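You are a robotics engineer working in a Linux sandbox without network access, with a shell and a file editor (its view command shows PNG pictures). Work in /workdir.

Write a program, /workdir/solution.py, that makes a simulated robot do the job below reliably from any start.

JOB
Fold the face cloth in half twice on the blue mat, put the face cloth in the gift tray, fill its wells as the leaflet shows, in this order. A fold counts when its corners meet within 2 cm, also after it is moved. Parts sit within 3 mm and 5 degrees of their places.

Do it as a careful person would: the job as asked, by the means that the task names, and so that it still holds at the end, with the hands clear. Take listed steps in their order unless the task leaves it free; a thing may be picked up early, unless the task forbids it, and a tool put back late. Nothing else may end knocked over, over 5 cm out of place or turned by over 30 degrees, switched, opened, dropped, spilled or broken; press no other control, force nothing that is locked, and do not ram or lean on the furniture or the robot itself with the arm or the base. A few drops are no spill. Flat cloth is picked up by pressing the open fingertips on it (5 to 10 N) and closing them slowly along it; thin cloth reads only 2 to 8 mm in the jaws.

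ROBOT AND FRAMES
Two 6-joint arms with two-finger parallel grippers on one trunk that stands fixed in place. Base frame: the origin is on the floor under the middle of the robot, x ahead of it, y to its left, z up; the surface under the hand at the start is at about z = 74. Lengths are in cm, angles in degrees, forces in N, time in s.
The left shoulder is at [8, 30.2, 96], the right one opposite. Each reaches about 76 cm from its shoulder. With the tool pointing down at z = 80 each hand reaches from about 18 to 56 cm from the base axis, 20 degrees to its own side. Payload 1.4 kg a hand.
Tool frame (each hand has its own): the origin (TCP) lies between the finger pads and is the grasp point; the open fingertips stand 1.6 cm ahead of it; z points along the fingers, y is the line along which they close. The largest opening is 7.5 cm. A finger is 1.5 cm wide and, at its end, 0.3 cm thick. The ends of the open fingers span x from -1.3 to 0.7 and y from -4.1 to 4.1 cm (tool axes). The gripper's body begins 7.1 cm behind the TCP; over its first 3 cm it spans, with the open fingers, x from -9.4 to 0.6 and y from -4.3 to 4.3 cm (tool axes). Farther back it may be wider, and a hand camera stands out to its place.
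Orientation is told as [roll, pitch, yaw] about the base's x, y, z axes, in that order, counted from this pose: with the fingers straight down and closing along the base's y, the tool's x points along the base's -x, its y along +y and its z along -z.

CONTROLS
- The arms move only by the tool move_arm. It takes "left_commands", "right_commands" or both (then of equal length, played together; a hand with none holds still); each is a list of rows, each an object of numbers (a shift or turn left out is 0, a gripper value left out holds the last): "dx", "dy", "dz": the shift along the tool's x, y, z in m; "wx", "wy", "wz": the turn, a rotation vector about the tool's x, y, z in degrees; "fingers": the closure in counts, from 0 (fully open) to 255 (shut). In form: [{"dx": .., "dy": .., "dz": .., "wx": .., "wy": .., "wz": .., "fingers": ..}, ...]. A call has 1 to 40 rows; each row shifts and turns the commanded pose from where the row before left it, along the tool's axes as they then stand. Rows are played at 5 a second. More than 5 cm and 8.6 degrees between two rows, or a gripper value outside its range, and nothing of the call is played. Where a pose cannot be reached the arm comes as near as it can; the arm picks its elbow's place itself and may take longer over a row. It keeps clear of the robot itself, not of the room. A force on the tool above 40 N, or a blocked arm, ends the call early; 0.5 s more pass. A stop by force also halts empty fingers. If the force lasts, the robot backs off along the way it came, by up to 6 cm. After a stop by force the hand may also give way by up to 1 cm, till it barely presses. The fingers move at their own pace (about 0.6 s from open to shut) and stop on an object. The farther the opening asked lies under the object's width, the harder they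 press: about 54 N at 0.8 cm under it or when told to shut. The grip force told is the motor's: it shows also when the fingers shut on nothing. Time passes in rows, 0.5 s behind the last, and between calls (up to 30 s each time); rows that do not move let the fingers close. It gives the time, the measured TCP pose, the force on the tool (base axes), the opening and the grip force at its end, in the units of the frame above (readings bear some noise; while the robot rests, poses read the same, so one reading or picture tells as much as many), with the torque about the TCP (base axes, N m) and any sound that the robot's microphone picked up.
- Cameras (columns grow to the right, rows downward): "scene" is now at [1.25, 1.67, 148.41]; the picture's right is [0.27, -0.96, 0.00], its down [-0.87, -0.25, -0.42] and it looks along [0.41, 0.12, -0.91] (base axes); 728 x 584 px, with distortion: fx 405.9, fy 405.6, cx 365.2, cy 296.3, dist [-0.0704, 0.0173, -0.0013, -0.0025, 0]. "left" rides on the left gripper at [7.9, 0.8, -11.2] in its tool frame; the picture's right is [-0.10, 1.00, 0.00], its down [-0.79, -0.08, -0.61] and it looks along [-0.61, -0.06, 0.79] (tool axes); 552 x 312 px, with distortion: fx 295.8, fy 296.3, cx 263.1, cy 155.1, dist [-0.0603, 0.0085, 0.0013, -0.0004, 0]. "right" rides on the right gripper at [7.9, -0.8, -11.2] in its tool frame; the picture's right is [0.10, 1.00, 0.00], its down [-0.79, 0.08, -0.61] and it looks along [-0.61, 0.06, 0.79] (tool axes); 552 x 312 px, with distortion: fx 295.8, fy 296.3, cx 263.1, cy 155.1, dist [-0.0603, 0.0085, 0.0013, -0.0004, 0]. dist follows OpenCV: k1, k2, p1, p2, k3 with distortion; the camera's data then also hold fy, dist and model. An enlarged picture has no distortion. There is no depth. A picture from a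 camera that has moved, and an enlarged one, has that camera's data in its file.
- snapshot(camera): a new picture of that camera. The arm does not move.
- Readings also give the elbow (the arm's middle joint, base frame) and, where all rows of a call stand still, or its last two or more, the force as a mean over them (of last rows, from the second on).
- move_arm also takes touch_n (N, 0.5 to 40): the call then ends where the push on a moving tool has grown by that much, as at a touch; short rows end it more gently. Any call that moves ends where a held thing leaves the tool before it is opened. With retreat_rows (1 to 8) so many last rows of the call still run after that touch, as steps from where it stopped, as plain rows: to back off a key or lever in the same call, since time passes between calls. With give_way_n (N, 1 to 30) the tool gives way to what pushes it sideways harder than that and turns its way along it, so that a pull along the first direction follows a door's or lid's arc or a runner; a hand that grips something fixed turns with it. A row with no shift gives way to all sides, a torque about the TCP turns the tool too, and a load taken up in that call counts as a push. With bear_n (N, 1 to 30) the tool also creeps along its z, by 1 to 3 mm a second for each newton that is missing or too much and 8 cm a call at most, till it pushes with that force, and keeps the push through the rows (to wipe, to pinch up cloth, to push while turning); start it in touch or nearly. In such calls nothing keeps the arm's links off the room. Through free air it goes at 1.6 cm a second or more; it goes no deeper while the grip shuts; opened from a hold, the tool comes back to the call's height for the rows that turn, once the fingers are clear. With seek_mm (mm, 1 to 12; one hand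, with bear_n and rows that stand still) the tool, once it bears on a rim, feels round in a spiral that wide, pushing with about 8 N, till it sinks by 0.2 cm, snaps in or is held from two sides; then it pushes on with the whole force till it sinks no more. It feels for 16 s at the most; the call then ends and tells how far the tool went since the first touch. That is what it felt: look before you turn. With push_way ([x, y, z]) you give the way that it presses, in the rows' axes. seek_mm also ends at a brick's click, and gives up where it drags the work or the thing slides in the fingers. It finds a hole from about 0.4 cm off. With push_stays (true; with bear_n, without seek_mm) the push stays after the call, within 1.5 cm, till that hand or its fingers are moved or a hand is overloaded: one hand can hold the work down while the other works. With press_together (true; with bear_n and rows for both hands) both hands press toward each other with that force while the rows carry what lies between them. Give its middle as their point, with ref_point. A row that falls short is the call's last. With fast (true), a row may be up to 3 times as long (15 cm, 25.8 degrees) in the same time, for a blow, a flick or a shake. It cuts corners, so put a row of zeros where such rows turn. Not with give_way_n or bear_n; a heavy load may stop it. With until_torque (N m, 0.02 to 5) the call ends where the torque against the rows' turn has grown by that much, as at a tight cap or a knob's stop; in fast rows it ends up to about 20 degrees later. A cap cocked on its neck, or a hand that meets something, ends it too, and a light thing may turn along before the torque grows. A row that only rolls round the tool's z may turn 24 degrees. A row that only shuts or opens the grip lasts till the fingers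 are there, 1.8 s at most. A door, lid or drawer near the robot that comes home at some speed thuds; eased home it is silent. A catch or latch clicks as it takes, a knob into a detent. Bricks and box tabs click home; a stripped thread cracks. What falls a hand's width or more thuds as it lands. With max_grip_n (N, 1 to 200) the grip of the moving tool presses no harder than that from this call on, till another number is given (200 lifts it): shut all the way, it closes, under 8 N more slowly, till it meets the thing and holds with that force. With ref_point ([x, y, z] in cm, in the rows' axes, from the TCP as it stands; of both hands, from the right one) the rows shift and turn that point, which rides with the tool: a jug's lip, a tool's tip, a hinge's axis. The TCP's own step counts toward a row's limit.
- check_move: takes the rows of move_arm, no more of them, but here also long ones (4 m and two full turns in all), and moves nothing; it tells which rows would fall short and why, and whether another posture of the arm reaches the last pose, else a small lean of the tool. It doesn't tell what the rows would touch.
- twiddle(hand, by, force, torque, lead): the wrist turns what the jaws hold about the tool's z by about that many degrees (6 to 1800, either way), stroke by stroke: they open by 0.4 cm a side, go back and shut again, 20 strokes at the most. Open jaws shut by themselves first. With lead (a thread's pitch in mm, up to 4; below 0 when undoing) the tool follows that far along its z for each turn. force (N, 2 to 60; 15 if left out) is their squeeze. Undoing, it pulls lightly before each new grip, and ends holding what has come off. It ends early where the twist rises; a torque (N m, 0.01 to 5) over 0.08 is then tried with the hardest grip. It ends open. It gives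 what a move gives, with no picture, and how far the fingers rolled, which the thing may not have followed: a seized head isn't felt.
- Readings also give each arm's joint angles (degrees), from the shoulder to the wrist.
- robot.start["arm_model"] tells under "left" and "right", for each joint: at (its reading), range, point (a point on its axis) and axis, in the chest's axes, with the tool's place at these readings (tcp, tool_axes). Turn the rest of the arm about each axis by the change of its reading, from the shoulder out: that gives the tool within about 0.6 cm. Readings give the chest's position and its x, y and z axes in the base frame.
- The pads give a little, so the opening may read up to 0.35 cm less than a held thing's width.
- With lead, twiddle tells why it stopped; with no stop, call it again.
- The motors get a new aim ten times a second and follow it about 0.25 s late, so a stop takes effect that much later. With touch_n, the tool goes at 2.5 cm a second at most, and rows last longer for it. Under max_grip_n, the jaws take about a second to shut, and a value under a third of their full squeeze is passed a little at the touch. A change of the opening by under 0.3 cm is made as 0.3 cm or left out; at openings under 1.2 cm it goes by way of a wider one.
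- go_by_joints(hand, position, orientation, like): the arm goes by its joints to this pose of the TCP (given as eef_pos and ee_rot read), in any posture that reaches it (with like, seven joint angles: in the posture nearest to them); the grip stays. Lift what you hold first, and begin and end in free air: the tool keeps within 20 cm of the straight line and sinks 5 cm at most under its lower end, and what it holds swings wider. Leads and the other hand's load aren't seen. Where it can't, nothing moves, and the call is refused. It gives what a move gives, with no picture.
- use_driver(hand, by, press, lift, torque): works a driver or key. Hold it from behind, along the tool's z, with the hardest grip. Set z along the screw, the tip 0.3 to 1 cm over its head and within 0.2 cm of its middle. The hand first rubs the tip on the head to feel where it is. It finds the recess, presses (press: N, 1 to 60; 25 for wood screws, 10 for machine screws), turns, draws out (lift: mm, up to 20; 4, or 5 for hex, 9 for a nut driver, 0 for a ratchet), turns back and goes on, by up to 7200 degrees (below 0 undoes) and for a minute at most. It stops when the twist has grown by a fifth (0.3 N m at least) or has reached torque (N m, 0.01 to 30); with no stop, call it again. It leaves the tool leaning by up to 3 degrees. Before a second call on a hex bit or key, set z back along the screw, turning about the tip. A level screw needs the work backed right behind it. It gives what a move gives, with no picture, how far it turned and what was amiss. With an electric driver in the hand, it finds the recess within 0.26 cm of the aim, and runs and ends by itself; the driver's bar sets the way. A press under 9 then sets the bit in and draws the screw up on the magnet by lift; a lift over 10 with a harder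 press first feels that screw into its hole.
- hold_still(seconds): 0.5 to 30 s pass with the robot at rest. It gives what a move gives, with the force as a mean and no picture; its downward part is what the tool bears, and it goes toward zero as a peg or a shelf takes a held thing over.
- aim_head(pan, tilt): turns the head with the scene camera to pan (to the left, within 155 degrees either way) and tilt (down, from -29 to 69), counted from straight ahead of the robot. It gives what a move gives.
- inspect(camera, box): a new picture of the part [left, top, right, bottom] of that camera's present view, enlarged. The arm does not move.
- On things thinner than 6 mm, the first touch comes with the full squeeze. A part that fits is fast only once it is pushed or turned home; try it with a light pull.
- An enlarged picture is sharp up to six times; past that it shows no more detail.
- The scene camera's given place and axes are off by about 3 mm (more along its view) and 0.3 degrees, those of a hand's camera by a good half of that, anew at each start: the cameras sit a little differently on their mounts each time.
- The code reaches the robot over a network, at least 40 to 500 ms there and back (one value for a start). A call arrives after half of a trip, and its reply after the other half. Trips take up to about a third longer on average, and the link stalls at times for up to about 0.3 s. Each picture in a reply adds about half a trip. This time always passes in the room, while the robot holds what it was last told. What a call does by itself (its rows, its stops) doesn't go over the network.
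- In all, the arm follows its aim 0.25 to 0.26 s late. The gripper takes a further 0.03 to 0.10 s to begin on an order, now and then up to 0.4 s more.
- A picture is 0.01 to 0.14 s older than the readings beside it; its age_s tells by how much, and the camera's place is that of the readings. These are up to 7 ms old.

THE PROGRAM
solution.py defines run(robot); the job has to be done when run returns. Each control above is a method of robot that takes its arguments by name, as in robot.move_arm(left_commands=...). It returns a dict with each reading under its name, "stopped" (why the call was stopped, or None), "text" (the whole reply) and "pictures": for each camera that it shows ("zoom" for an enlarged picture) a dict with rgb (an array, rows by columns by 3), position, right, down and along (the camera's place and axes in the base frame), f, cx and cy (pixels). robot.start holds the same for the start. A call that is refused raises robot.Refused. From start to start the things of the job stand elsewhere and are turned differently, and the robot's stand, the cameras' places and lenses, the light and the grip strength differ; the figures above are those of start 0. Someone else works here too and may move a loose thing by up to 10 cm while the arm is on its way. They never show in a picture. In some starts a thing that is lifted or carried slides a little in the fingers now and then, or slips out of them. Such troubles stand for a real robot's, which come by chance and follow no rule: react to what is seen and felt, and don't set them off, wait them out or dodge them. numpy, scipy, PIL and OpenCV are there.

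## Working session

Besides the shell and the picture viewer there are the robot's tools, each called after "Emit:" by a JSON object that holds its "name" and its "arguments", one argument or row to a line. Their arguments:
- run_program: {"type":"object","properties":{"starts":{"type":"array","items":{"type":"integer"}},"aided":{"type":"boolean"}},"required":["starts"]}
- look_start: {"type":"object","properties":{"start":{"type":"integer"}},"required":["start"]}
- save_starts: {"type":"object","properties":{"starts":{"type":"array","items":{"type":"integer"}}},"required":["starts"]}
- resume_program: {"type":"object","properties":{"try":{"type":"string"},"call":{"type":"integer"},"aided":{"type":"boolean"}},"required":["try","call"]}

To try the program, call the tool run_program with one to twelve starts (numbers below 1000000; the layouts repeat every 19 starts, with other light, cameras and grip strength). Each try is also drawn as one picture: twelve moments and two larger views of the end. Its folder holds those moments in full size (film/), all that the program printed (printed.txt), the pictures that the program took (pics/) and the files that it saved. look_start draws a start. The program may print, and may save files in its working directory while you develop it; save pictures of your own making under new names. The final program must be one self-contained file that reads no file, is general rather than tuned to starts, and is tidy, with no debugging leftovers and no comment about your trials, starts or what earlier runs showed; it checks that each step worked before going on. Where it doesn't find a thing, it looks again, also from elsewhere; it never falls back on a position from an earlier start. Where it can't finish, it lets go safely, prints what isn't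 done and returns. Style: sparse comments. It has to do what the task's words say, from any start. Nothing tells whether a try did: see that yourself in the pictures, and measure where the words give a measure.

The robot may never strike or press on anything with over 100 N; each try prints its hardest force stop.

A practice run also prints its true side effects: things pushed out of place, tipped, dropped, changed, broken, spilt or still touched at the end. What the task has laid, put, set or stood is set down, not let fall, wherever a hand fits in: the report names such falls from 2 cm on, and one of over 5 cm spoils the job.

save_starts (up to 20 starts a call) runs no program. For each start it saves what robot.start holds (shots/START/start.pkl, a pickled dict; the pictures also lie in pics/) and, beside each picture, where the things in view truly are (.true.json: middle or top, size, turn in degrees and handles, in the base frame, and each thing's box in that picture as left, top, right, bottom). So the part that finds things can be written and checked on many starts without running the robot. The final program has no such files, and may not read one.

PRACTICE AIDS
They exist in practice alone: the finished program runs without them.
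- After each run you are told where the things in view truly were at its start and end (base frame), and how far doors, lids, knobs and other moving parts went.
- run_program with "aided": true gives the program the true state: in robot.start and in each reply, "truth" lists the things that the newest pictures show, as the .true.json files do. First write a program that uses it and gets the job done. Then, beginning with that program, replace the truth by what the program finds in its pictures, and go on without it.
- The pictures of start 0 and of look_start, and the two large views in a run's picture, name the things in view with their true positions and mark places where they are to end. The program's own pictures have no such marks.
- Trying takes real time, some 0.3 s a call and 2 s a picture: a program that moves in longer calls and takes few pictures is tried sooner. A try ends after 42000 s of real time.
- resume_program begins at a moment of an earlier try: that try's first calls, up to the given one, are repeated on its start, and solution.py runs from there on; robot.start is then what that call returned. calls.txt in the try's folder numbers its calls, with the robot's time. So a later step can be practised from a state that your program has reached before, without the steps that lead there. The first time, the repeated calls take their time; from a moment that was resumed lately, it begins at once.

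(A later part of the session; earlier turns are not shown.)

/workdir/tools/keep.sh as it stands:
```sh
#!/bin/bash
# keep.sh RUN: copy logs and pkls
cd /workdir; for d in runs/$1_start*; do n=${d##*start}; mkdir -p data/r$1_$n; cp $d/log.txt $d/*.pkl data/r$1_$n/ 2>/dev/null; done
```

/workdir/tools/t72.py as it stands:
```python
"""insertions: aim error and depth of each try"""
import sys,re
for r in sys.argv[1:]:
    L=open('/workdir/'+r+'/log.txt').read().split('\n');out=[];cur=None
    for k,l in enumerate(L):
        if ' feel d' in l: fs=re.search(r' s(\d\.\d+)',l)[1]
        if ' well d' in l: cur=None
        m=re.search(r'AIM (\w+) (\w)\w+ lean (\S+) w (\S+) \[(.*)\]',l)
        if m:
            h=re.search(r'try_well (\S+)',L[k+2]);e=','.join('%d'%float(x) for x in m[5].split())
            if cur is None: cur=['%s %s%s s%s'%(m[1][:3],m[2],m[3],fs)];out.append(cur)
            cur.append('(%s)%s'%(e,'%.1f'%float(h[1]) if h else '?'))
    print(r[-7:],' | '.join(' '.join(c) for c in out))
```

Emit:
{"name": "run_program", "arguments": {
  "starts": [291,293,294,296,301,303,295,302,298,300,286,288],
  "aided": true
}}

```text
start 291: the program ran to its end; ended at 664 s after 409 calls; force stops 0; side effects: none; picture: runs/039_start291/film.png
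truly, at the start (base frame, cm): face cloth middle [38.9, 13.5, 76.2], its own corners [[39.0, 21.3, 74.7], [33.6, 13.0, 74.3], [41.7, -0.3, 74.3], [46.5, 21.3, 74.5]], 33% lying open; blue mat top [52.2, 12.0, 74.0], turned 90.0 degrees; gift tray top [30.9, -19.9, 74.5], turned 79.0 degrees; gift tray middle [37.2, -21.2, 75.4], turned -101.0 degrees; bath oil bottle middle [32.7, 29.2, 77.8], turned 142.0 degrees; balm tin middle [43.3, 27.7, 75.4], turned -120.0 degrees; bath fizzer middle [25.2, 49.8, 76.5], turned -57.0 degrees; lilac soap middle [39.6, 53.9, 77.2], turned -158.0 degrees; nail brush middle [43.2, 45.7, 76.6], turned 8.0 degrees; goods board middle [37.8, 46.6, 74.4], turned -83.0 degrees
truly, at the end (base frame, cm): face cloth middle [30.6, -19.6, 75.8], its own corners [[22.8, -24.3, 76.5], [23.4, -23.9, 74.8], [23.1, -24.3, 75.2], [22.6, -25.5, 75.7]], 26% lying open; blue mat top [52.2, 12.0, 74.0], turned 90.0 degrees; gift tray top [30.9, -19.9, 74.5], turned 79.0 degrees; gift tray middle [37.3, -21.2, 75.4], turned -101.0 degrees; bath oil bottle middle [51.0, -17.6, 78.3], turned 81.0 degrees; balm tin middle [49.8, -23.6, 75.9], turned -119.0 degrees; bath fizzer middle [48.6, -29.7, 76.1], turned -34.0 degrees; lilac soap middle [44.7, -17.8, 76.8], turned 78.0 degrees; nail brush middle [42.9, -27.0, 76.2], turned 79.0 degrees
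Trying again, as stopped in row 8 (right hand): the held thing left the tool; the commanded pose is now the measured one.
Trying again, as the brush is not where it was.
Trying again, as the brush is not where it was.
Trying again, as the brush is not where it was.
The cloth is folded and in the tray, and the wells are filled.

start 293: the program ran to its end; ended at 734 s after 361 calls; force stops 0; side effects: none; picture: runs/039_start293/film.png
truly, at the start (base frame, cm): face cloth middle [34.2, 9.8, 76.2], its own corners [[36.8, 16.9, 74.8], [28.9, 10.5, 74.3], [31.7, -4.2, 74.3], [43.5, 15.4, 74.4]], 33% lying open; blue mat top [52.2, 12.0, 74.0], turned 90.0 degrees; gift tray top [32.2, -21.6, 74.5], turned 91.0 degrees; gift tray middle [38.7, -21.5, 75.4], turned -89.0 degrees; bath oil bottle middle [42.5, 29.4, 77.8], turned 71.0 degrees; balm tin middle [32.7, 27.6, 75.4], turned 137.0 degrees; bath fizzer middle [20.2, 55.8, 76.2], turned -132.0 degrees; lilac soap middle [43.4, 55.9, 77.0], turned -76.0 degrees; nail brush middle [24.9, 33.7, 76.3], turned -118.0 degrees; goods board middle [34.1, 45.4, 74.4], turned -91.0 degrees
truly, at the end (base frame, cm): face cloth middle [32.2, -21.6, 75.8], its own corners [[25.2, -27.5, 76.7], [26.0, -27.3, 74.8], [26.2, -28.0, 75.3], [25.0, -28.6, 75.4]], 27% lying open; blue mat top [52.2, 12.0, 74.0], turned 90.0 degrees; gift tray top [32.4, -21.6, 74.5], turned 91.0 degrees; gift tray middle [38.9, -21.5, 75.4], turned -89.0 degrees; bath oil bottle middle [51.6, -15.1, 78.3], turned 27.0 degrees; balm tin middle [51.7, -21.2, 75.9], turned 78.0 degrees; bath fizzer middle [51.7, -27.3, 76.1], turned 141.0 degrees; lilac soap middle [45.5, -16.6, 76.8], turned -89.0 degrees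; nail brush middle [45.6, -26.1, 76.2], turned -89.0 degrees
The cloth is folded and in the tray, and the wells are filled.

start 294: the program ran to its end; ended at 506 s after 317 calls; force stops 0; side effects: none; picture: runs/039_start294/film.png
truly, at the start (base frame, cm): face cloth middle [39.0, 22.8, 76.0], its own corners [[40.0, 30.3, 74.4], [33.3, 22.9, 74.3], [39.5, 8.5, 74.3], [47.5, 30.5, 74.4]], 35% lying open; blue mat top [52.2, 27.0, 74.0], turned 90.0 degrees; gift tray top [29.3, -0.3, 74.5], turned 70.0 degrees; gift tray middle [35.4, -2.5, 75.4], turned -110.0 degrees; bath oil bottle middle [41.9, 60.7, 78.7], turned 41.0 degrees; balm tin middle [44.7, 43.9, 75.4], turned -49.0 degrees; bath fizzer middle [18.1, 61.1, 76.1], turned 58.0 degrees; lilac soap middle [29.8, 70.7, 77.0], turned 80.0 degrees; nail brush middle [31.8, 53.6, 76.6], turned 55.0 degrees; goods board middle [33.0, 60.0, 74.4], turned -90.0 degrees
truly, at the end (base frame, cm): face cloth middle [28.6, 0.2, 75.8], its own corners [[19.9, -1.0, 76.8], [19.7, -1.3, 74.8], [19.5, -1.8, 75.3], [19.5, -2.6, 76.1]], 26% lying open; blue mat top [52.2, 27.0, 74.0], turned 90.0 degrees; gift tray top [29.3, -0.3, 74.5], turned 70.0 degrees; gift tray middle [35.4, -2.5, 75.4], turned -110.0 degrees; bath oil bottle middle [49.5, -1.1, 78.3], turned 7.0 degrees; balm tin middle [47.5, -6.8, 75.9], turned -93.0 degrees; bath fizzer middle [45.1, -12.6, 76.1], turned 26.0 degrees; lilac soap middle [43.3, -0.3, 76.8], turned -111.0 degrees; nail brush middle [40.1, -9.0, 76.2], turned -110.0 degrees; teal t-shirt middle [37.2, -74.0, 76.2], its own corners (two of the hem, then the upper outer ends) [[32.2, -76.3, 74.3], [37.6, -73.4, 74.2], [40.5, -80.2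, 74.1], [32.8, -62.5, 74.1]], the middle of its top edge [41.7, -70.5, 74.2], 22% lying open
The cloth is folded and in the tray, and the wells are filled.

start 296: the program ran to its end; ended at 551 s after 337 calls; force stops 0; side effects: none; picture: runs/039_start296/film.png
truly, at the start (base frame, cm): face cloth middle [38.2, 19.2, 76.2], its own corners [[37.5, 26.8, 74.3], [33.0, 17.9, 74.3], [42.8, 5.6, 74.3], [44.3, 28.1, 74.5]], 33% lying open; blue mat top [52.2, 17.0, 74.0], turned 90.0 degrees; gift tray top [26.0, -17.1, 74.5], turned 87.0 degrees; gift tray middle [32.5, -17.3, 75.4], turned -93.0 degrees; bath oil bottle middle [44.3, 44.1, 78.7], turned -103.0 degrees; balm tin middle [29.5, 42.0, 76.3], turned 19.0 degrees; bath fizzer middle [22.0, 57.6, 76.5], turned 40.0 degrees; lilac soap middle [44.4, 57.4, 77.2], turned 151.0 degrees; nail brush middle [44.8, 32.7, 75.7], turned 145.0 degrees; goods board middle [32.7, 49.1, 74.4], turned -88.0 degrees
truly, at the end (base frame, cm): face cloth middle [26.2, -16.8, 75.8], its own corners [[18.7, -21.9, 76.5], [19.2, -21.9, 74.8], [19.8, -22.9, 75.3], [18.6, -23.2, 75.5]], 27% lying open; blue mat top [52.2, 17.0, 74.0], turned 90.0 degrees; gift tray top [26.1, -17.1, 74.5], turned 87.0 degrees; gift tray middle [32.6, -17.4, 75.4], turned -93.0 degrees; bath oil bottle middle [45.6, -11.8, 78.3], turned -145.0 degrees; balm tin middle [45.4, -17.8, 75.9], turned -86.0 degrees; bath fizzer middle [44.9, -23.9, 76.1], turned 85.0 degrees; lilac soap middle [39.5, -12.9, 76.8], turned 87.0 degrees; nail brush middle [39.0, -22.4, 76.2], turned 87.0 degrees
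Trying again, as the brush is not where it was.
Trying again, as the brush is not where it was.
The cloth is folded and in the tray, and the wells are filled.

start 301: the program ran to its end; ended at 516 s after 306 calls; force stops 0; side effects: none; picture: runs/039_start301/film.png
truly, at the start (base frame, cm): face cloth middle [34.6, 18.7, 76.3], its own corners [[35.7, 26.1, 74.6], [29.8, 18.2, 74.3], [36.5, 4.6, 74.3], [41.9, 26.3, 74.4]], 31% lying open; blue mat top [52.2, 17.0, 74.0], turned 90.0 degrees; gift tray top [26.8, -15.3, 74.5], turned 94.0 degrees; gift tray middle [33.3, -14.8, 75.4], turned -86.0 degrees; bath oil bottle middle [36.0, 32.5, 77.8], turned -102.0 degrees; balm tin middle [28.3, 32.9, 75.4], turned -1.0 degrees; bath fizzer middle [18.6, 51.9, 76.5], turned 138.0 degrees; lilac soap middle [26.0, 55.2, 77.2], turned 159.0 degrees; nail brush middle [43.2, 37.1, 76.3], turned -54.0 degrees; goods board middle [31.5, 48.8, 74.4], turned -90.0 degrees
truly, at the end (base frame, cm): face cloth middle [26.1, -15.7, 75.7], its own corners [[19.0, -19.8, 76.9], [18.2, -20.6, 74.8], [18.2, -21.4, 75.4], [18.7, -21.9, 76.1]], 27% lying open; blue mat top [52.2, 17.0, 74.0], turned 90.0 degrees; gift tray top [26.9, -15.4, 74.5], turned 94.0 degrees; gift tray middle [33.3, -14.9, 75.4], turned -86.0 degrees; bath oil bottle middle [45.6, -7.7, 78.3], turned -144.0 degrees; balm tin middle [46.0, -13.9, 75.9], turned 44.0 degrees; bath fizzer middle [46.5, -20.2, 76.1], turned 92.0 degrees; lilac soap middle [39.7, -9.5, 76.8], turned 95.0 degrees; nail brush middle [40.2, -18.9, 76.2], turned -86.0 degrees
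The cloth is folded and in the tray, and the wells are filled.

start 303: the program ran to its end; ended at 700 s after 401 calls; force stops 0; side effects: none; picture: runs/039_start303/film.png
truly, at the start (base frame, cm): face cloth middle [42.5, 12.4, 76.4], its own corners [[42.9, 20.1, 74.4], [38.2, 11.6, 74.3], [45.6, -1.2, 74.3], [49.3, 20.3, 74.4]], 31% lying open; blue mat top [52.2, 17.0, 74.0], turned 90.0 degrees; gift tray top [29.3, -10.7, 74.5], turned 77.0 degrees; gift tray middle [35.6, -12.1, 75.4], turned -103.0 degrees; bath oil bottle middle [40.2, 32.9, 77.8], turned -117.0 degrees; balm tin middle [43.2, 39.1, 75.9], turned 92.0 degrees; bath fizzer middle [18.3, 55.4, 76.1], turned 65.0 degrees; lilac soap middle [47.5, 58.2, 77.0], turned -136.0 degrees; nail brush middle [36.6, 49.2, 76.6], turned 7.0 degrees; goods board middle [33.0, 50.0, 74.4], turned -90.0 degrees
truly, at the end (base frame, cm): face cloth middle [29.4, -10.9, 75.7], its own corners [[21.6, -12.6, 76.7], [20.5, -14.1, 74.8], [20.6, -14.9, 75.4], [20.7, -14.6, 76.3]], 27% lying open; blue mat top [52.2, 17.0, 74.0], turned 90.0 degrees; gift tray top [29.3, -10.7, 74.5], turned 77.0 degrees; gift tray middle [35.6, -12.1, 75.4], turned -103.0 degrees; bath oil bottle middle [49.3, -8.9, 78.3], turned -161.0 degrees; balm tin middle [48.1, -14.9, 75.9], turned -2.0 degrees; bath fizzer middle [46.6, -20.9, 76.1], turned 93.0 degrees; lilac soap middle [43.1, -8.8, 76.8], turned -102.0 degrees; nail brush middle [41.1, -18.2, 76.2], turned -103.0 degrees
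Trying again, as the left fingers did not catch the cloth well.
Trying again, as the left fingers did not catch the cloth well.
The cloth is folded and in the tray, and the wells are filled.

start 295: the program ran to its end; ended at 537 s after 337 calls; force stops 0; side effects: none; picture: runs/039_start295/film.png
truly, at the start (base frame, cm): face cloth middle [41.5, 27.1, 76.3], its own corners [[46.2, 32.0, 74.3], [37.2, 29.1, 74.3], [36.1, 14.2, 74.3], [51.7, 30.0, 74.4]], 31% lying open; blue mat top [62.2, 27.0, 74.0], turned 90.0 degrees; gift tray top [40.9, -1.0, 74.5], turned 73.0 degrees; gift tray middle [47.1, -3.0, 75.4], turned -107.0 degrees; bath oil bottle middle [43.0, 58.2, 78.7], turned -131.0 degrees; balm tin middle [35.7, 51.4, 76.3], turned -60.0 degrees; bath fizzer middle [42.0, 64.5, 76.5], turned 114.0 degrees; lilac soap middle [49.3, 65.7, 77.2], turned 178.0 degrees; nail brush middle [44.5, 48.3, 76.4], turned 105.0 degrees; goods board middle [43.5, 59.6, 74.4], turned -91.0 degrees
truly, at the end (base frame, cm): face cloth middle [41.3, -0.5, 75.7], its own corners [[36.8, 7.3, 76.4], [36.2, 6.6, 74.8], [35.4, 6.6, 75.3], [36.2, 7.5, 75.7]], 26% lying open; blue mat top [62.2, 27.0, 74.0], turned 90.0 degrees; gift tray top [41.0, -1.1, 74.5], turned 73.0 degrees; gift tray middle [47.2, -3.0, 75.4], turned -107.0 degrees; bath oil bottle middle [61.3, -0.9, 78.3], turned -161.0 degrees; balm tin middle [59.5, -6.6, 75.9], turned -91.0 degrees; bath fizzer middle [57.5, -12.6, 76.1], turned 56.0 degrees; lilac soap middle [55.0, -0.4, 76.8], turned 73.0 degrees; nail brush middle [52.0, -9.4, 76.2], turned 72.0 degrees; teal t-shirt middle [47.2, -74.0, 76.2], its own corners (two of the hem, then the upper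 outer ends) [[42.1, -76.3, 74.3], [47.6, -73.4, 74.2], [50.4, -80.2, 74.1], [42.8, -62.5, 74.1]], the middle of its top edge [51.7, -70.5, 74.2], 22% lying open
The cloth is folded and in the tray, and the wells are filled.

start 302: the program ran to its end; ended at 508 s after 310 calls; force stops 0; side effects: none; picture: runs/039_start302/film.png
truly, at the start (base frame, cm): face cloth middle [36.9, 30.5, 76.2], its own corners [[37.7, 38.4, 74.3], [31.8, 30.2, 74.3], [37.8, 16.3, 74.3], [45.7, 37.4, 74.4]], 33% lying open; blue mat top [52.2, 27.0, 74.0], turned 90.0 degrees; gift tray top [26.8, -3.8, 74.5], turned 77.0 degrees; gift tray middle [33.2, -5.3, 75.4], turned -103.0 degrees; bath oil bottle middle [28.2, 43.5, 77.8], turned -30.0 degrees; balm tin middle [37.8, 44.8, 75.4], turned -28.0 degrees; bath fizzer middle [25.2, 70.7, 76.1], turned -118.0 degrees; lilac soap middle [35.9, 64.0, 77.2], turned -123.0 degrees; nail brush middle [33.9, 54.8, 76.6], turned 46.0 degrees; goods board middle [33.0, 60.0, 74.4], turned -90.0 degrees
truly, at the end (base frame, cm): face cloth middle [27.1, -2.7, 75.8], its own corners [[21.1, 3.0, 74.8], [20.1, 3.8, 76.2], [20.3, 4.6, 75.0], [21.7, 4.3, 74.9]], 27% lying open; blue mat top [52.2, 27.0, 74.0], turned 90.0 degrees; gift tray top [26.8, -3.8, 74.5], turned 77.0 degrees; gift tray middle [33.2, -5.3, 75.4], turned -103.0 degrees; bath oil bottle middle [47.0, -2.2, 78.3], turned -135.0 degrees; balm tin middle [45.6, -8.0, 75.9], turned -73.0 degrees; bath fizzer middle [44.2, -14.2, 76.1], turned -177.0 degrees; lilac soap middle [40.8, -2.2, 76.8], turned 76.0 degrees; nail brush middle [38.6, -11.4, 76.2], turned -102.0 degrees; teal t-shirt middle [37.2, -74.0, 76.2], its own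 corners (two of the hem, then the upper outer ends) [[32.2, -76.3, 74.3], [37.6, -73.4, 74.2], [40.5, -80.2, 74.1], [32.8, -62.5, 74.1]], the middle of its top edge [41.7, -70.5, 74.2], 22% lying open
The cloth is folded and in the tray, and the wells are filled.

start 298: the program ran to its end; ended at 715 s after 415 calls; force stops 0; side effects: none; picture: runs/039_start298/film.png
truly, at the start (base frame, cm): face cloth middle [38.1, 2.6, 76.1], its own corners [[40.6, 9.6, 74.6], [32.6, 3.9, 74.3], [35.4, -9.6, 77.2], [47.4, 8.6, 74.4]], 33% lying open; blue mat top [52.2, 12.0, 74.0], turned 90.0 degrees; gift tray top [28.7, -19.6, 74.5], turned 88.0 degrees; gift tray middle [35.2, -19.8, 75.4], turned -92.0 degrees; bath oil bottle middle [29.7, 30.3, 75.6], turned -3.0 degrees; balm tin middle [32.9, 27.0, 75.4], turned -143.0 degrees; bath fizzer middle [44.7, 52.5, 76.5], turned 172.0 degrees; nail brush middle [42.6, 45.2, 76.6], turned 162.0 degrees; goods board middle [33.0, 45.3, 74.4], turned -94.0 degrees
truly, at the end (base frame, cm): face cloth middle [28.7, -20.0, 75.8], its own corners [[21.2, -24.8, 76.5], [21.7, -25.3, 74.8], [22.1, -26.3, 75.3], [20.8, -25.4, 75.5]], 26% lying open; blue mat top [52.2, 12.0, 74.0], turned 90.0 degrees; gift tray top [28.7, -19.6, 74.5], turned 88.0 degrees; gift tray middle [35.2, -19.8, 75.4], turned -92.0 degrees; bath oil bottle middle [48.0, -13.9, 78.3], turned -45.0 degrees; balm tin middle [47.9, -19.8, 75.9], turned 97.0 degrees; bath fizzer middle [47.7, -26.3, 76.1], turned -143.0 degrees; lilac soap middle [42.0, -15.2, 76.8], turned -92.0 degrees; nail brush middle [41.7, -24.7, 76.2], turned -92.0 degrees
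Trying again, as the soap is not where it was.
The cloth is folded and in the tray, and the wells are filled.

start 300: the program ran to its end; ended at 706 s after 424 calls; force stops 0; side effects: none; picture: runs/039_start300/film.png
truly, at the start (base frame, cm): face cloth middle [32.1, 27.2, 76.2], its own corners [[36.8, 32.5, 74.6], [27.0, 29.7, 74.3], [26.6, 14.2, 74.3], [42.4, 30.4, 74.4]], 33% lying open; blue mat top [52.2, 27.0, 74.0], turned 90.0 degrees; gift tray top [30.3, -6.2, 74.5], turned 88.0 degrees; gift tray middle [36.8, -6.4, 75.4], turned -92.0 degrees; bath oil bottle middle [43.2, 43.4, 77.8], turned 32.0 degrees; balm tin middle [24.0, 53.2, 76.3], turned -88.0 degrees; bath fizzer middle [26.1, 66.4, 76.5], turned 53.0 degrees; lilac soap middle [45.5, 62.4, 77.2], turned 78.0 degrees; nail brush middle [38.9, 51.6, 76.6], turned -37.0 degrees; goods board middle [32.9, 58.5, 74.4], turned -88.0 degrees
truly, at the end (base frame, cm): face cloth middle [29.3, -5.5, 75.8], its own corners [[22.5, -11.0, 76.6], [22.1, -11.2, 74.8], [22.6, -12.1, 75.3], [22.3, -12.1, 76.0]], 25% lying open; blue mat top [52.2, 27.0, 74.0], turned 90.0 degrees; gift tray top [30.3, -6.2, 74.5], turned 88.0 degrees; gift tray middle [36.8, -6.5, 75.4], turned -92.0 degrees; bath oil bottle middle [49.7, -0.7, 78.3], turned 2.0 degrees; balm tin middle [49.5, -6.8, 75.9], turned -132.0 degrees; bath fizzer middle [49.3, -13.0, 76.1], turned 6.0 degrees; lilac soap middle [43.6, -2.0, 76.8], turned -91.0 degrees; nail brush middle [43.2, -11.4, 76.2], turned 89.0 degrees; teal t-shirt middle [37.2, -74.0, 76.2], its own corners (two of the hem, then the upper outer ends) [[32.2, -76.3, 74.3], [37.6, -73.4, 74.2], [40.5, -80.2, 74.1], [32.8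, -62.5, 74.1]], the middle of its top edge [41.7, -70.5, 74.2], 22% lying open
Trying again, as the brush did not go into its well.
The cloth is folded and in the tray, and the wells are filled.

start 286: the program ran to its end; ended at 570 s after 325 calls; force stops 0; side effects: none; picture: runs/039_start286/film.png
truly, at the start (base frame, cm): face cloth middle [34.3, 17.5, 76.2], its own corners [[35.4, 25.1, 74.8], [28.9, 17.5, 74.3], [34.0, 3.3, 74.3], [42.2, 24.9, 74.4]], 33% lying open; blue mat top [52.2, 22.0, 74.0], turned 90.0 degrees; gift tray top [28.3, -13.9, 74.5], turned 93.0 degrees; gift tray middle [34.8, -13.6, 75.4], turned -87.0 degrees; bath oil bottle middle [30.9, 39.8, 77.8], turned 45.0 degrees; balm tin middle [29.3, 50.2, 76.3], turned 160.0 degrees; bath fizzer middle [21.6, 63.4, 76.5], turned 139.0 degrees; lilac soap middle [44.6, 64.3, 77.2], turned 126.0 degrees; nail brush middle [42.6, 43.8, 76.4], turned 56.0 degrees; goods board middle [33.0, 55.0, 74.4], turned -90.0 degrees
truly, at the end (base frame, cm): face cloth middle [23.8, -10.8, 75.8], its own corners [[18.7, -3.7, 76.7], [19.4, -3.0, 74.8], [18.8, -2.9, 75.3], [17.6, -3.3, 75.9]], 27% lying open; blue mat top [52.2, 22.0, 74.0], turned 90.0 degrees; gift tray top [23.3, -11.2, 74.5], turned 93.0 degrees; gift tray middle [29.8, -10.8, 75.4], turned -87.0 degrees; bath oil bottle middle [42.2, -3.8, 78.3], turned -14.0 degrees; balm tin middle [42.3, -9.9, 75.9], turned 130.0 degrees; bath fizzer middle [42.9, -16.2, 76.1], turned 93.0 degrees; lilac soap middle [36.1, -5.6, 76.8], turned 93.0 degrees; nail brush middle [36.5, -15.0, 76.2], turned 93.0 degrees; teal t-shirt middle [37.2, -79.0, 76.2], its own corners (two of the hem, then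 the upper outer ends) [[32.1, -81.3, 74.3], [37.6, -78.4, 74.2], [40.4, -85.2, 74.1], [32.8, -67.5, 74.1]], the middle of its top edge [41.7, -75.5, 74.2], 22% lying open
The cloth is folded and in the tray, and the wells are filled.

start 288: the program ran to its end; ended at 692 s after 374 calls; force stops 0; side effects: none; picture: runs/039_start288/film.png
truly, at the start (base frame, cm): face cloth middle [38.0, 17.7, 76.2], its own corners [[41.5, 24.7, 74.3], [33.3, 19.3, 74.3], [34.2, 3.9, 74.3], [48.1, 21.7, 74.5]], 33% lying open; blue mat top [52.2, 17.0, 74.0], turned 90.0 degrees; gift tray top [31.8, -14.4, 74.5], turned 75.0 degrees; gift tray middle [38.1, -16.0, 75.4], turned -105.0 degrees; bath oil bottle middle [28.8, 32.2, 77.8], turned -138.0 degrees; balm tin middle [24.7, 39.6, 76.0], turned 166.0 degrees; bath fizzer middle [33.1, 61.0, 76.1], turned 176.0 degrees; lilac soap middle [45.6, 55.7, 77.2], turned -45.0 degrees; nail brush middle [37.7, 32.6, 75.7], turned -44.0 degrees; goods board middle [33.0, 50.0, 74.4], turned -90.0 degrees
truly, at the end (base frame, cm): face cloth middle [31.1, -14.5, 75.7], its own corners [[23.0, -17.0, 76.9], [22.1, -16.4, 74.8], [22.1, -17.9, 75.3], [22.2, -17.7, 76.1]], 27% lying open; blue mat top [52.2, 17.0, 74.0], turned 90.0 degrees; gift tray top [31.8, -14.4, 74.5], turned 75.0 degrees; gift tray middle [38.1, -16.0, 75.4], turned -105.0 degrees; bath oil bottle middle [51.9, -13.2, 78.3], turned -123.0 degrees; balm tin middle [50.3, -19.1, 75.9], turned 76.0 degrees; bath fizzer middle [48.9, -25.3, 76.1], turned 116.0 degrees; lilac soap middle [45.7, -13.0, 76.8], turned -106.0 degrees; nail brush middle [43.3, -22.2, 76.2], turned -105.0 degrees
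The cloth is folded and in the tray, and the wells are filled.
```

```bash
cd /workdir && tools/keep.sh 039; python3 tools/t76.py 039 | cut -c1-200; grep -H "== end" data/r039_*/log.txt | sed 's/\[\[.*//' | cut -c6-200; for r in data/r039_*; do python3 tools/t72.py $r | cut -c1-330; done
```

```text
/workdir/data/r039_286 IndexError('list index out of range')
039_288 one [ 0.38  1.46 -0.52  1.48] mat [ 0.1  1.5 -0.1  1.6  0.1  0.8] 1.6 d [ 0.3 -0.   0.5 -0.4  0.9 -0.4] 1.5
039_291 one [ 0.36  1.15 -0.29  0.99] mat [-0.2  1.1 -0.5  2.3 -0.4  1.2] 2.3 d [-0.  -0.6  0.  -0.5 -0.1 -0.7] 1.8
039_293 one [ 0.53  1.19 -0.16  1.3 ] mat [ 0.1  1.2 -0.7  1.9 -0.6  1. ] 2.1 d [ 0.  -0.5 -0.3 -0.7 -0.2 -0.8] 1.6
039_294 one [0.28 1.1  0.08 1.2 ] mat [-0.1  1.   0.3  2.  -0.   0.5] 2.0 d [ 0.1 -0.5 -0.  -0.7  0.1 -0.9] 1.6
039_295 one [ 0.35  0.92 -0.07  1.4 ] mat [-0.1  1.  -0.7  0.4 -0.7 -0.3] 1.5 d [ 0.2 -0.2 -0.3 -0.1 -0.2 -0.1] 1.6
039_296 one [ 0.51  0.77 -0.2   1.09] mat [ 0.1  0.8 -0.7  1.1 -0.5  0.1] 1.4 d [ 0.5  0.2  0.2  0.2  0.1 -0. ] 1.4
039_298 one [ 0.73  1.07 -0.21  1.47] mat [ 0.4  1.  -0.7  0.4 -0.5  0. ] 1.4 d [ 0.  -0.1 -0.2 -0.2 -0.  -0.5] 1.7
039_300 one [ 0.5  1.1 -0.2  1.3] mat [ 0.1  1.1 -0.6  1.4 -0.2  0.3] 1.5 d [ 0.5 -0.2  0.9 -0.5  0.6 -0.5] 1.1
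039_301 one [0.06 0.9  0.06 1.  ] mat [-0.3  1.   0.   1.7  0.2  0.1] 1.7 d [ 0.4 -0.2  0.4 -0.3  0.7 -0.8] 2.1
039_302 one [ 0.97  1.03 -0.44  1.29] mat [ 0.9  1.1 -0.1  1.5  0.3  0.9] 1.5 d [-0.6  0.3 -1.  -0.1 -1.4 -0.3] 1.8
039_303 one [ 0.18  0.98 -0.08  1.23] mat [-0.1  0.8 -0.6  0.4 -0.  -2.3] 3.2 d [ 0.5 -0.1  1.  -0.   0.6  0.6] 2.5
mat [ 0.08  1.05 -0.42  1.34 -0.22  0.2 ] [0.31 0.18 0.35 0.65 0.33 0.93]
d [ 0.18 -0.18  0.12 -0.31  0.09 -0.41] [0.3  0.27 0.53 0.27 0.61 0.41]
now (np.float64(0.4960348223374164), np.float64(0.39669421487603307), np.float64(1.891976226916184))
static lead, moving lead, aside, end shift, end run [-0.38  0.13  0.03  0.09 -0.25] (np.float64(0.4023790340051158), np.float64(0.2892561983471074), np.float64(1.773500743474906))
r039_286/log.txt: 562/2372 == end tin [-2  0] fizzer [1 0] bottle [0 1] brush [-1  1] soap [0 1] 
r039_288/log.txt: 682/2647 == end tin [-1  0] fizzer [ 1 -1] bottle [-1  1] brush [0 0] soap [0 1] 
r039_291/log.txt: 657/2380 == end tin [ 0 -2] fizzer [ 0 -1] bottle [ 0 -1] brush [0 0] soap [ 0 -1] 
r039_293/log.txt: 724/2905 == end tin [ 1 -1] fizzer [0 1] bottle [1 0] brush [ 0 -1] soap [1 0] 
r039_294/log.txt: 500/2090 == end tin [ 1 -1] fizzer [-2 -1] bottle [ 1 -1] brush [0 1] soap [1 0] 
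r039_295/log.txt: 531/2267 == end tin [1 0] fizzer [-1 -1] bottle [ 1 -1] brush [-1 -1] soap [1 0] 
r039_296/log.txt: 545/2275 == end tin [1 1] fizzer [-1  3] bottle [0 1] brush [ 1 -1] soap [1 1] 
r039_298/log.txt: 708/2739 == end tin [0 2] fizzer [0 1] bottle [-1  1] brush [ 1 -1] soap [0 0] 
r039_300/log.txt: 700/2885 == end tin [ 0 -1] fizzer [0 1] bottle [0 0] brush [ 0 -1] soap [ 0 -1] 
r039_301/log.txt: 509/2020 == end tin [ 0 -1] fizzer [ 1 -1] bottle [1 1] brush [0 1] soap [2 1] 
r039_302/log.txt: 502/2049 == end tin [0 0] fizzer [ 0 -1] bottle [ 0 -1] brush [ 0 -1] soap [ 1 -1] 
r039_303/log.txt: 692/2777 == end tin [ 1 -1] fizzer [0 0] bottle [-1  0] brush [ 1 -1] soap [0 1] 
039_286 tin l20 s0.79 (-2,0)-0.3 | fiz l30 s0.72 (-2,0)0.2 | bot l10 s1.02 (-1,1)0.4 | bru r10 s0.97 (1,1)0.5 | soa l10 s1.00 (1,1)0.1
039_288 tin r10 s0.90 (-1,1)-0.1 | fiz r10 s1.18 (-1,-1)0.2 | bot r10 s0.93 (-2,1)0.1 | bru r10 s0.72 (0,0)0.4 | soa l40 s0.76 (0,1)-0.1
039_291 tin r10 s0.91 (0,-1)0.2 | fiz r30 s1.01 (-1,-1)0.0 | bot r40 s0.94 (1,-1)0.4 | bru r10 s0.95 (-1,0)0.3 | soa l40 s0.77 (2,0)1.0 (-2,1)-0.2
039_293 tin r40 s1.03 (-1,0)0.2 | fiz r10 s1.20 (0,1)0.1 | bot l40 s0.75 (0,0)0.8 (-4,1)-0.1 | bru r10 s0.87 (-1,0)0.1 | soa r10 s1.09 (0,-1)0.1
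039_294 tin l20 s0.93 (-1,0)-0.3 | fiz r20 s1.10 (-1,1)0.4 | bot l20 s0.95 (-2,-1)-0.2 | bru l10 s0.95 (-1,1)-0.0 | soa l10 s0.93 (0,1)-0.1
039_295 tin l40 s0.97 (-1,0)0.2 | fiz r30 s0.88 (-2,1)0.5 | bot l40 s0.74 (1,-1)-0.1 | bru r30 s0.82 (0,1)1.1 (-1,1)0.3 | soa l30 s0.83 (-1,-1)-0.0
039_296 tin l40 s0.95 (0,1)-0.1 | fiz r10 s1.21 (1,1)0.2 | bot l30 s0.80 (0,1)-0.1 | bru l40 s0.49 (-1,2)0.0 | soa l20 s1.05 (-2,1)-0.1
039_298 tin r10 s0.99 (-1,0)0.1 | fiz r10 s1.17 (0,0)-0.0 | bot r10 s1.08 (-2,1)0.0 | bru r10 s1.25 (-1,0)0.5 | soa r10 s1.18 (0,1)0.2
039_300 tin l20 s0.88 (-1,-2)-0.1 | fiz l30 s0.95 (0,-2)0.2 | bot l20 s0.97 (-3,0)-0.1 | bru l20 s0.91 (-3,2)1.0 (-2,5)1.1 (-2,1)1.2 (-3,3)1.1 (-4,1)1.1 (-6,3)1.1 (-1,2)1.1 (-1,4)1.1 (0,3)1.1 (-5,4)1.1 (-7,2)1.1 (-1,4)1.1 (2,1)1.0 | bru r0 s1.08 (0,1)0.3 | soa l10 s0.99 (-1,0)0.8 (-2,0)0.8 (2,0)0.9 (-1,2)0.9 (-3,-1)0.8 (-5,0)0.8
039_301 tin l30 s0.96 (-2,-1)0.2 | fiz l40 s0.87 (-2,1)0.4 | bot l20 s0.99 (-3,2)-0.2 | bru r10 s1.14 (-1,0)1.0 (-3,0)1.1 (2,-1)0.4 | soa l20 s0.97 (-3,1)0.3
039_302 tin l20 s0.93 (-2,0)-0.2 | fiz r20 s1.13 (-2,-1)0.2 | bot l10 s1.04 (-1,0)0.3 | bru l10 s1.09 (0,0)1.0 (-2,0)1.0 (1,-2)0.9 (1,0)-0.1 | soa l10 s0.96 (-2,0)1.0 (-3,0)1.0 (0,0)-0.0
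039_303 tin r10 s0.92 (-3,0)0.2 | fiz r10 s1.18 (-1,1)0.0 | bot l30 s0.79 (-1,-1)-0.1 | bru l40 s0.54 (-2,1)1.0 (-4,0)1.0 (0,1)-0.1 | soa r10 s1.05 (1,1)1.1 (-1,1)1.1 (1,-1)-0.1
```

```bash
cd /workdir && cat tools/t78.py; python3 tools/t78.py 037 038 039 | cut -c1-220
```

```text
"""second fold: flap and landing"""
import sys,glob,subprocess,re,numpy as np
np.set_printoptions(precision=1,suppress=True,linewidth=200)
g=lambda l:np.array(re.findall(r'\((\S+) (\S+) (\S+)\)',l),float)
for r in sorted(sum((glob.glob('data/r%s_*'%n) for n in sys.argv[1:]),[])):
    L=subprocess.run(['python3','tools/t67.py',r],capture_output=True,text=True).stdout.strip().split('\n')
    side=L[0].split()[3];S=[l for l in L if 'sighted' in l];L=[l for l in L[1:] if re.match(r' ?\d+r',l)]
    o=[float(re.search(r' o(\S+)',l)[1]) for l in L]
    p=[n for n,l in enumerate(L) if l.startswith('10r') and o[n]<1.5 and o[n-1]>4][-1]
    k=[n for n in range(p,len(L)) if o[n]>4][0]
    a,b,c,d,e=g(L[p-1]),g(L[p]),g(L[k-1]),g(L[k]),g(L[-1])
    raw=open(r+'/log.txt').read();raw=raw[raw.index('== fold_once'):raw.index('== fold_twice')]
    s=re.findall(r'sighted \w+ (\S+) .* lean (\S+)',raw);on=re.search(r'onto_end (\S+)',raw)
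    print(r[-7:],side.rjust(2),L[0][4],'lean',s[-1][1].rjust(3),'n',len(s),'sight',s[-1][0].rjust(5),'depth %.1f'%(a[0,1]+2.43-a[4,1]),'flap %.1f'%(27.7-(b[1,1]-b[0,1]-0.35)),'drag %4.1f'%(b[1,1]-a[1,1]),'o%.2f'%o[p+1],
      'onto',on[1].rjust(5) if on else '','hand %.1f z%.1f'%(c[0,1]-c[2,1],c[0,2]),'held %4.1f %4.1f'%tuple(c[3:,1]-c[0,1]),'open %4.1f %4.1f'%tuple(d[3:,1]-c[0,1]),'land %.1f %.1f'%tuple(e[3:,1]-c[0,1]),'err %4.1f'%((e[3,1]+e[4,1]-e[1,1]-e[2,1])/2),'sum %.1f'%(e[3,1]-e[4,1]+e[2,1]-e[1,1]),L[-1][-5:])
037_247  1 l lean   0 n 1 sight  1.26 depth 4.5 flap 4.9 drag -0.3 o0.65 onto -0.25 hand -2.6 z4.5 held  1.1 -3.1 open  2.2  0.8 land 3.1 2.1 err  0.6 sum 2.2 t77.0
037_248  1 l lean   0 n 1 sight  0.38 depth 3.4 flap 4.0 drag -0.1 o0.70 onto  0.22 hand -3.4 z4.6 held  2.5 -1.9 open  3.7  2.0 land 4.9 3.8 err  1.5 sum 2.1 t77.1
037_249  1 l lean   0 n 1 sight  0.64 depth 3.6 flap 4.2 drag -0.2 o0.74 onto  0.05 hand -3.3 z4.5 held  1.9 -2.5 open  3.0  2.0 land 3.8 2.7 err  0.5 sum 2.4 t76.9
037_251  1 l lean  15 n 1 sight  0.51 depth 3.8 flap 4.4 drag -0.3 o0.70 onto  0.12 hand -2.6 z4.6 held  1.4 -3.1 open  2.4  1.0 land 3.2 2.5 err  0.7 sum 1.7 t77.3
037_253  1 l lean   0 n 1 sight  0.80 depth 3.2 flap 3.8 drag  0.0 o1.00 onto  0.09 hand -3.4 z4.5 held -0.1 -1.1 open  3.1  1.4 land 3.7 2.2 err -0.1 sum 2.5 t77.0
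037_255  1 l lean  15 n 1 sight  0.39 depth 3.7 flap 4.2 drag -0.1 o0.62 onto -0.10 hand -3.3 z4.7 held  2.3 -2.4 open  3.6  1.9 land 4.5 3.1 err  0.9 sum 2.3 t77.1
037_256  1 l lean   0 n 1 sight  1.02 depth 3.0 flap 3.6 drag -0.2 o0.65 onto -0.05 hand -3.7 z4.5 held  2.6 -1.7 open  3.5  1.6 land 4.7 3.1 err  0.5 sum 2.3 t77.0
037_257  1 l lean   0 n 1 sight  1.13 depth 4.0 flap 4.4 drag -0.4 o0.70 onto -0.16 hand -2.8 z4.6 held  1.2 -3.0 open  2.5  1.1 land 3.4 2.4 err  0.7 sum 2.4 t76.9
037_259  1 l lean   0 n 1 sight  0.90 depth 3.1 flap 3.6 drag -0.1 o0.65 onto  0.17 hand -3.5 z4.6 held  1.7 -2.0 open  2.8  1.7 land 3.3 2.9 err  0.4 sum 2.0 t77.0
037_260  1 l lean   0 n 1 sight  0.37 depth 4.0 flap 4.4 drag -0.2 o0.62 onto  0.62 hand -2.7 z4.5 held  1.2 -2.4 open  2.3  1.3 land 2.9 2.1 err  0.1 sum 1.2 t77.1
037_261  1 l lean   0 n 1 sight  0.53 depth 3.3 flap 3.8 drag -0.1 o0.72 onto  0.10 hand -3.6 z4.6 held  2.1 -1.7 open  3.1  2.0 land 3.9 3.2 err  0.4 sum 1.9 t77.2
037_265  1 l lean   0 n 1 sight  0.10 depth 4.0 flap 4.6 drag  0.0 o0.93 onto  0.46 hand -2.8 z4.7 held -0.1 -1.3 open  2.6  1.5 land 3.3 2.0 err  0.1 sum 2.1 t77.2
038_266  1 l lean   0 n 1 sight  1.02 depth 3.6 flap 4.0 drag -0.1 o0.63 onto -0.05 hand -3.2 z4.5 held  1.5 -2.1 open  2.3  1.4 land 2.9 2.5 err  0.2 sum 1.8 t77.0
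038_276  1 l lean   0 n 1 sight  0.57 depth 4.3 flap 4.6 drag -0.2 o0.61 onto  0.20 hand -2.5 z4.6 held  0.3 -0.9 open  1.5  0.5 land 1.8 0.7 err -0.6 sum 2.5 t76.8
038_278  1 l lean   0 n 1 sight  1.27 depth 3.3 flap 3.8 drag -0.4 o0.68 onto -0.33 hand -3.6 z4.5 held  2.3 -1.9 open  3.6  2.2 land 4.4 3.2 err  0.8 sum 2.4 t77.0
038_279  1 l lean   0 n 1 sight  0.60 depth 3.5 flap 3.8 drag -0.2 o0.67 onto -0.20 hand -3.7 z4.8 held  1.9 -2.1 open  3.1  1.8 land 3.8 2.7 err -0.1 sum 2.1 t76.9
038_280  1 l lean   0 n 1 sight  0.56 depth 4.2 flap 4.5 drag -0.1 o0.65 onto -0.04 hand -3.0 z4.4 held  1.2 -2.8 open  2.2  0.9 land 3.0 2.6 err  0.5 sum 1.8 t77.0
038_283 -1 l lean   0 n 1 sight -0.26 depth 3.7 flap 4.4 drag -0.2 o0.70 onto  0.57 hand -3.3 z4.5 held  1.8 -2.8 open  2.5  0.9 land 2.6 2.6 err -0.1 sum 1.3 t77.4
039_286  1 l lean   0 n 1 sight  0.73 depth 4.2 flap 4.9 drag -0.3 o0.68 onto -0.24 hand -2.9 z4.5 held  2.1 -2.5 open  3.1  1.1 land 4.3 3.3 err  1.4 sum 2.0 t77.1
039_288  1 l lean  15 n 1 sight  0.57 depth 4.3 flap 4.7 drag -0.1 o0.71 onto  0.22 hand -2.9 z4.4 held  1.3 -3.5 open  2.2  0.9 land 3.1 2.3 err  0.5 sum 2.3 t77.0
039_291  1 l lean   0 n 1 sight  0.73 depth 3.6 flap 4.2 drag -0.1 o0.74 onto  0.29 hand -3.0 z4.5 held  1.7  0.5 open  3.4  2.6 land 4.2 3.2 err  1.2 sum 2.0 t77.1
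039_293  1 l lean  15 n 1 sight  0.55 depth 3.1 flap 3.7 drag  0.0 o0.73 onto  0.56 hand -3.5 z4.5 held  2.1 -1.9 open  3.4  1.9 land 4.3 3.4 err  0.8 sum 2.1 t77.1
039_294  1 l lean   0 n 1 sight  0.95 depth 3.1 flap 4.0 drag -0.3 o0.73 onto -0.38 hand -3.4 z4.7 held  2.0 -2.1 open  3.2  1.5 land 4.5 3.0 err  0.7 sum 2.5 t77.3
039_295  1 l lean   0 n 1 sight  0.24 depth 3.3 flap 3.6 drag -0.2 o0.69 onto  0.02 hand -3.9 z4.5 held  1.8 -2.7 open  3.0  2.1 land 3.4 2.7 err -0.5 sum 1.7 t76.9
039_296  1 l lean   0 n 1 sight  0.51 depth 4.1 flap 4.4 drag  0.0 o0.72 onto  0.18 hand -2.9 z4.5 held  1.3 -2.4 open  2.7  1.3 land 3.3 2.3 err  0.2 sum 1.8 t77.1
039_298  1 l lean   0 n 1 sight  0.45 depth 4.3 flap 4.7 drag  0.0 o0.74 onto  0.36 hand -2.7 z4.7 held  0.4 -2.8 open  1.5  0.7 land 2.0 1.6 err -0.3 sum 1.4 t77.0
039_300  1 l lean   0 n 1 sight  0.93 depth 3.4 flap 3.9 drag -0.1 o0.73 onto  0.12 hand -3.7 z4.5 held  2.4  1.5 open  3.6  2.5 land 4.1 3.0 err  0.3 sum 2.2 t77.0
039_301  1 l lean   0 n 1 sight  0.53 depth 4.2 flap 4.6 drag  0.0 o0.85 onto  0.25 hand -2.9 z4.5 held  0.1 -2.6 open  2.6  1.3 land 3.7 2.1 err  0.4 sum 2.6 t77.1
039_302 -1 l lean   0 n 1 sight -0.22 depth 3.9 flap 4.3 drag -0.4 o0.64 onto  0.15 hand -2.7 z4.4 held  2.1 -2.9 open  2.9  1.2 land 3.2 2.6 err  0.6 sum 1.7 t77.6
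039_303  1 l lean -15 n 3 sight  0.30 depth 4.0 flap 4.0 drag  0.0 o0.48 onto  0.32 hand -3.6 z4.7 held  2.5 -0.9 open  2.9  0.1 land 3.2 0.5 err -1.4 sum 3.6 t78.1
```

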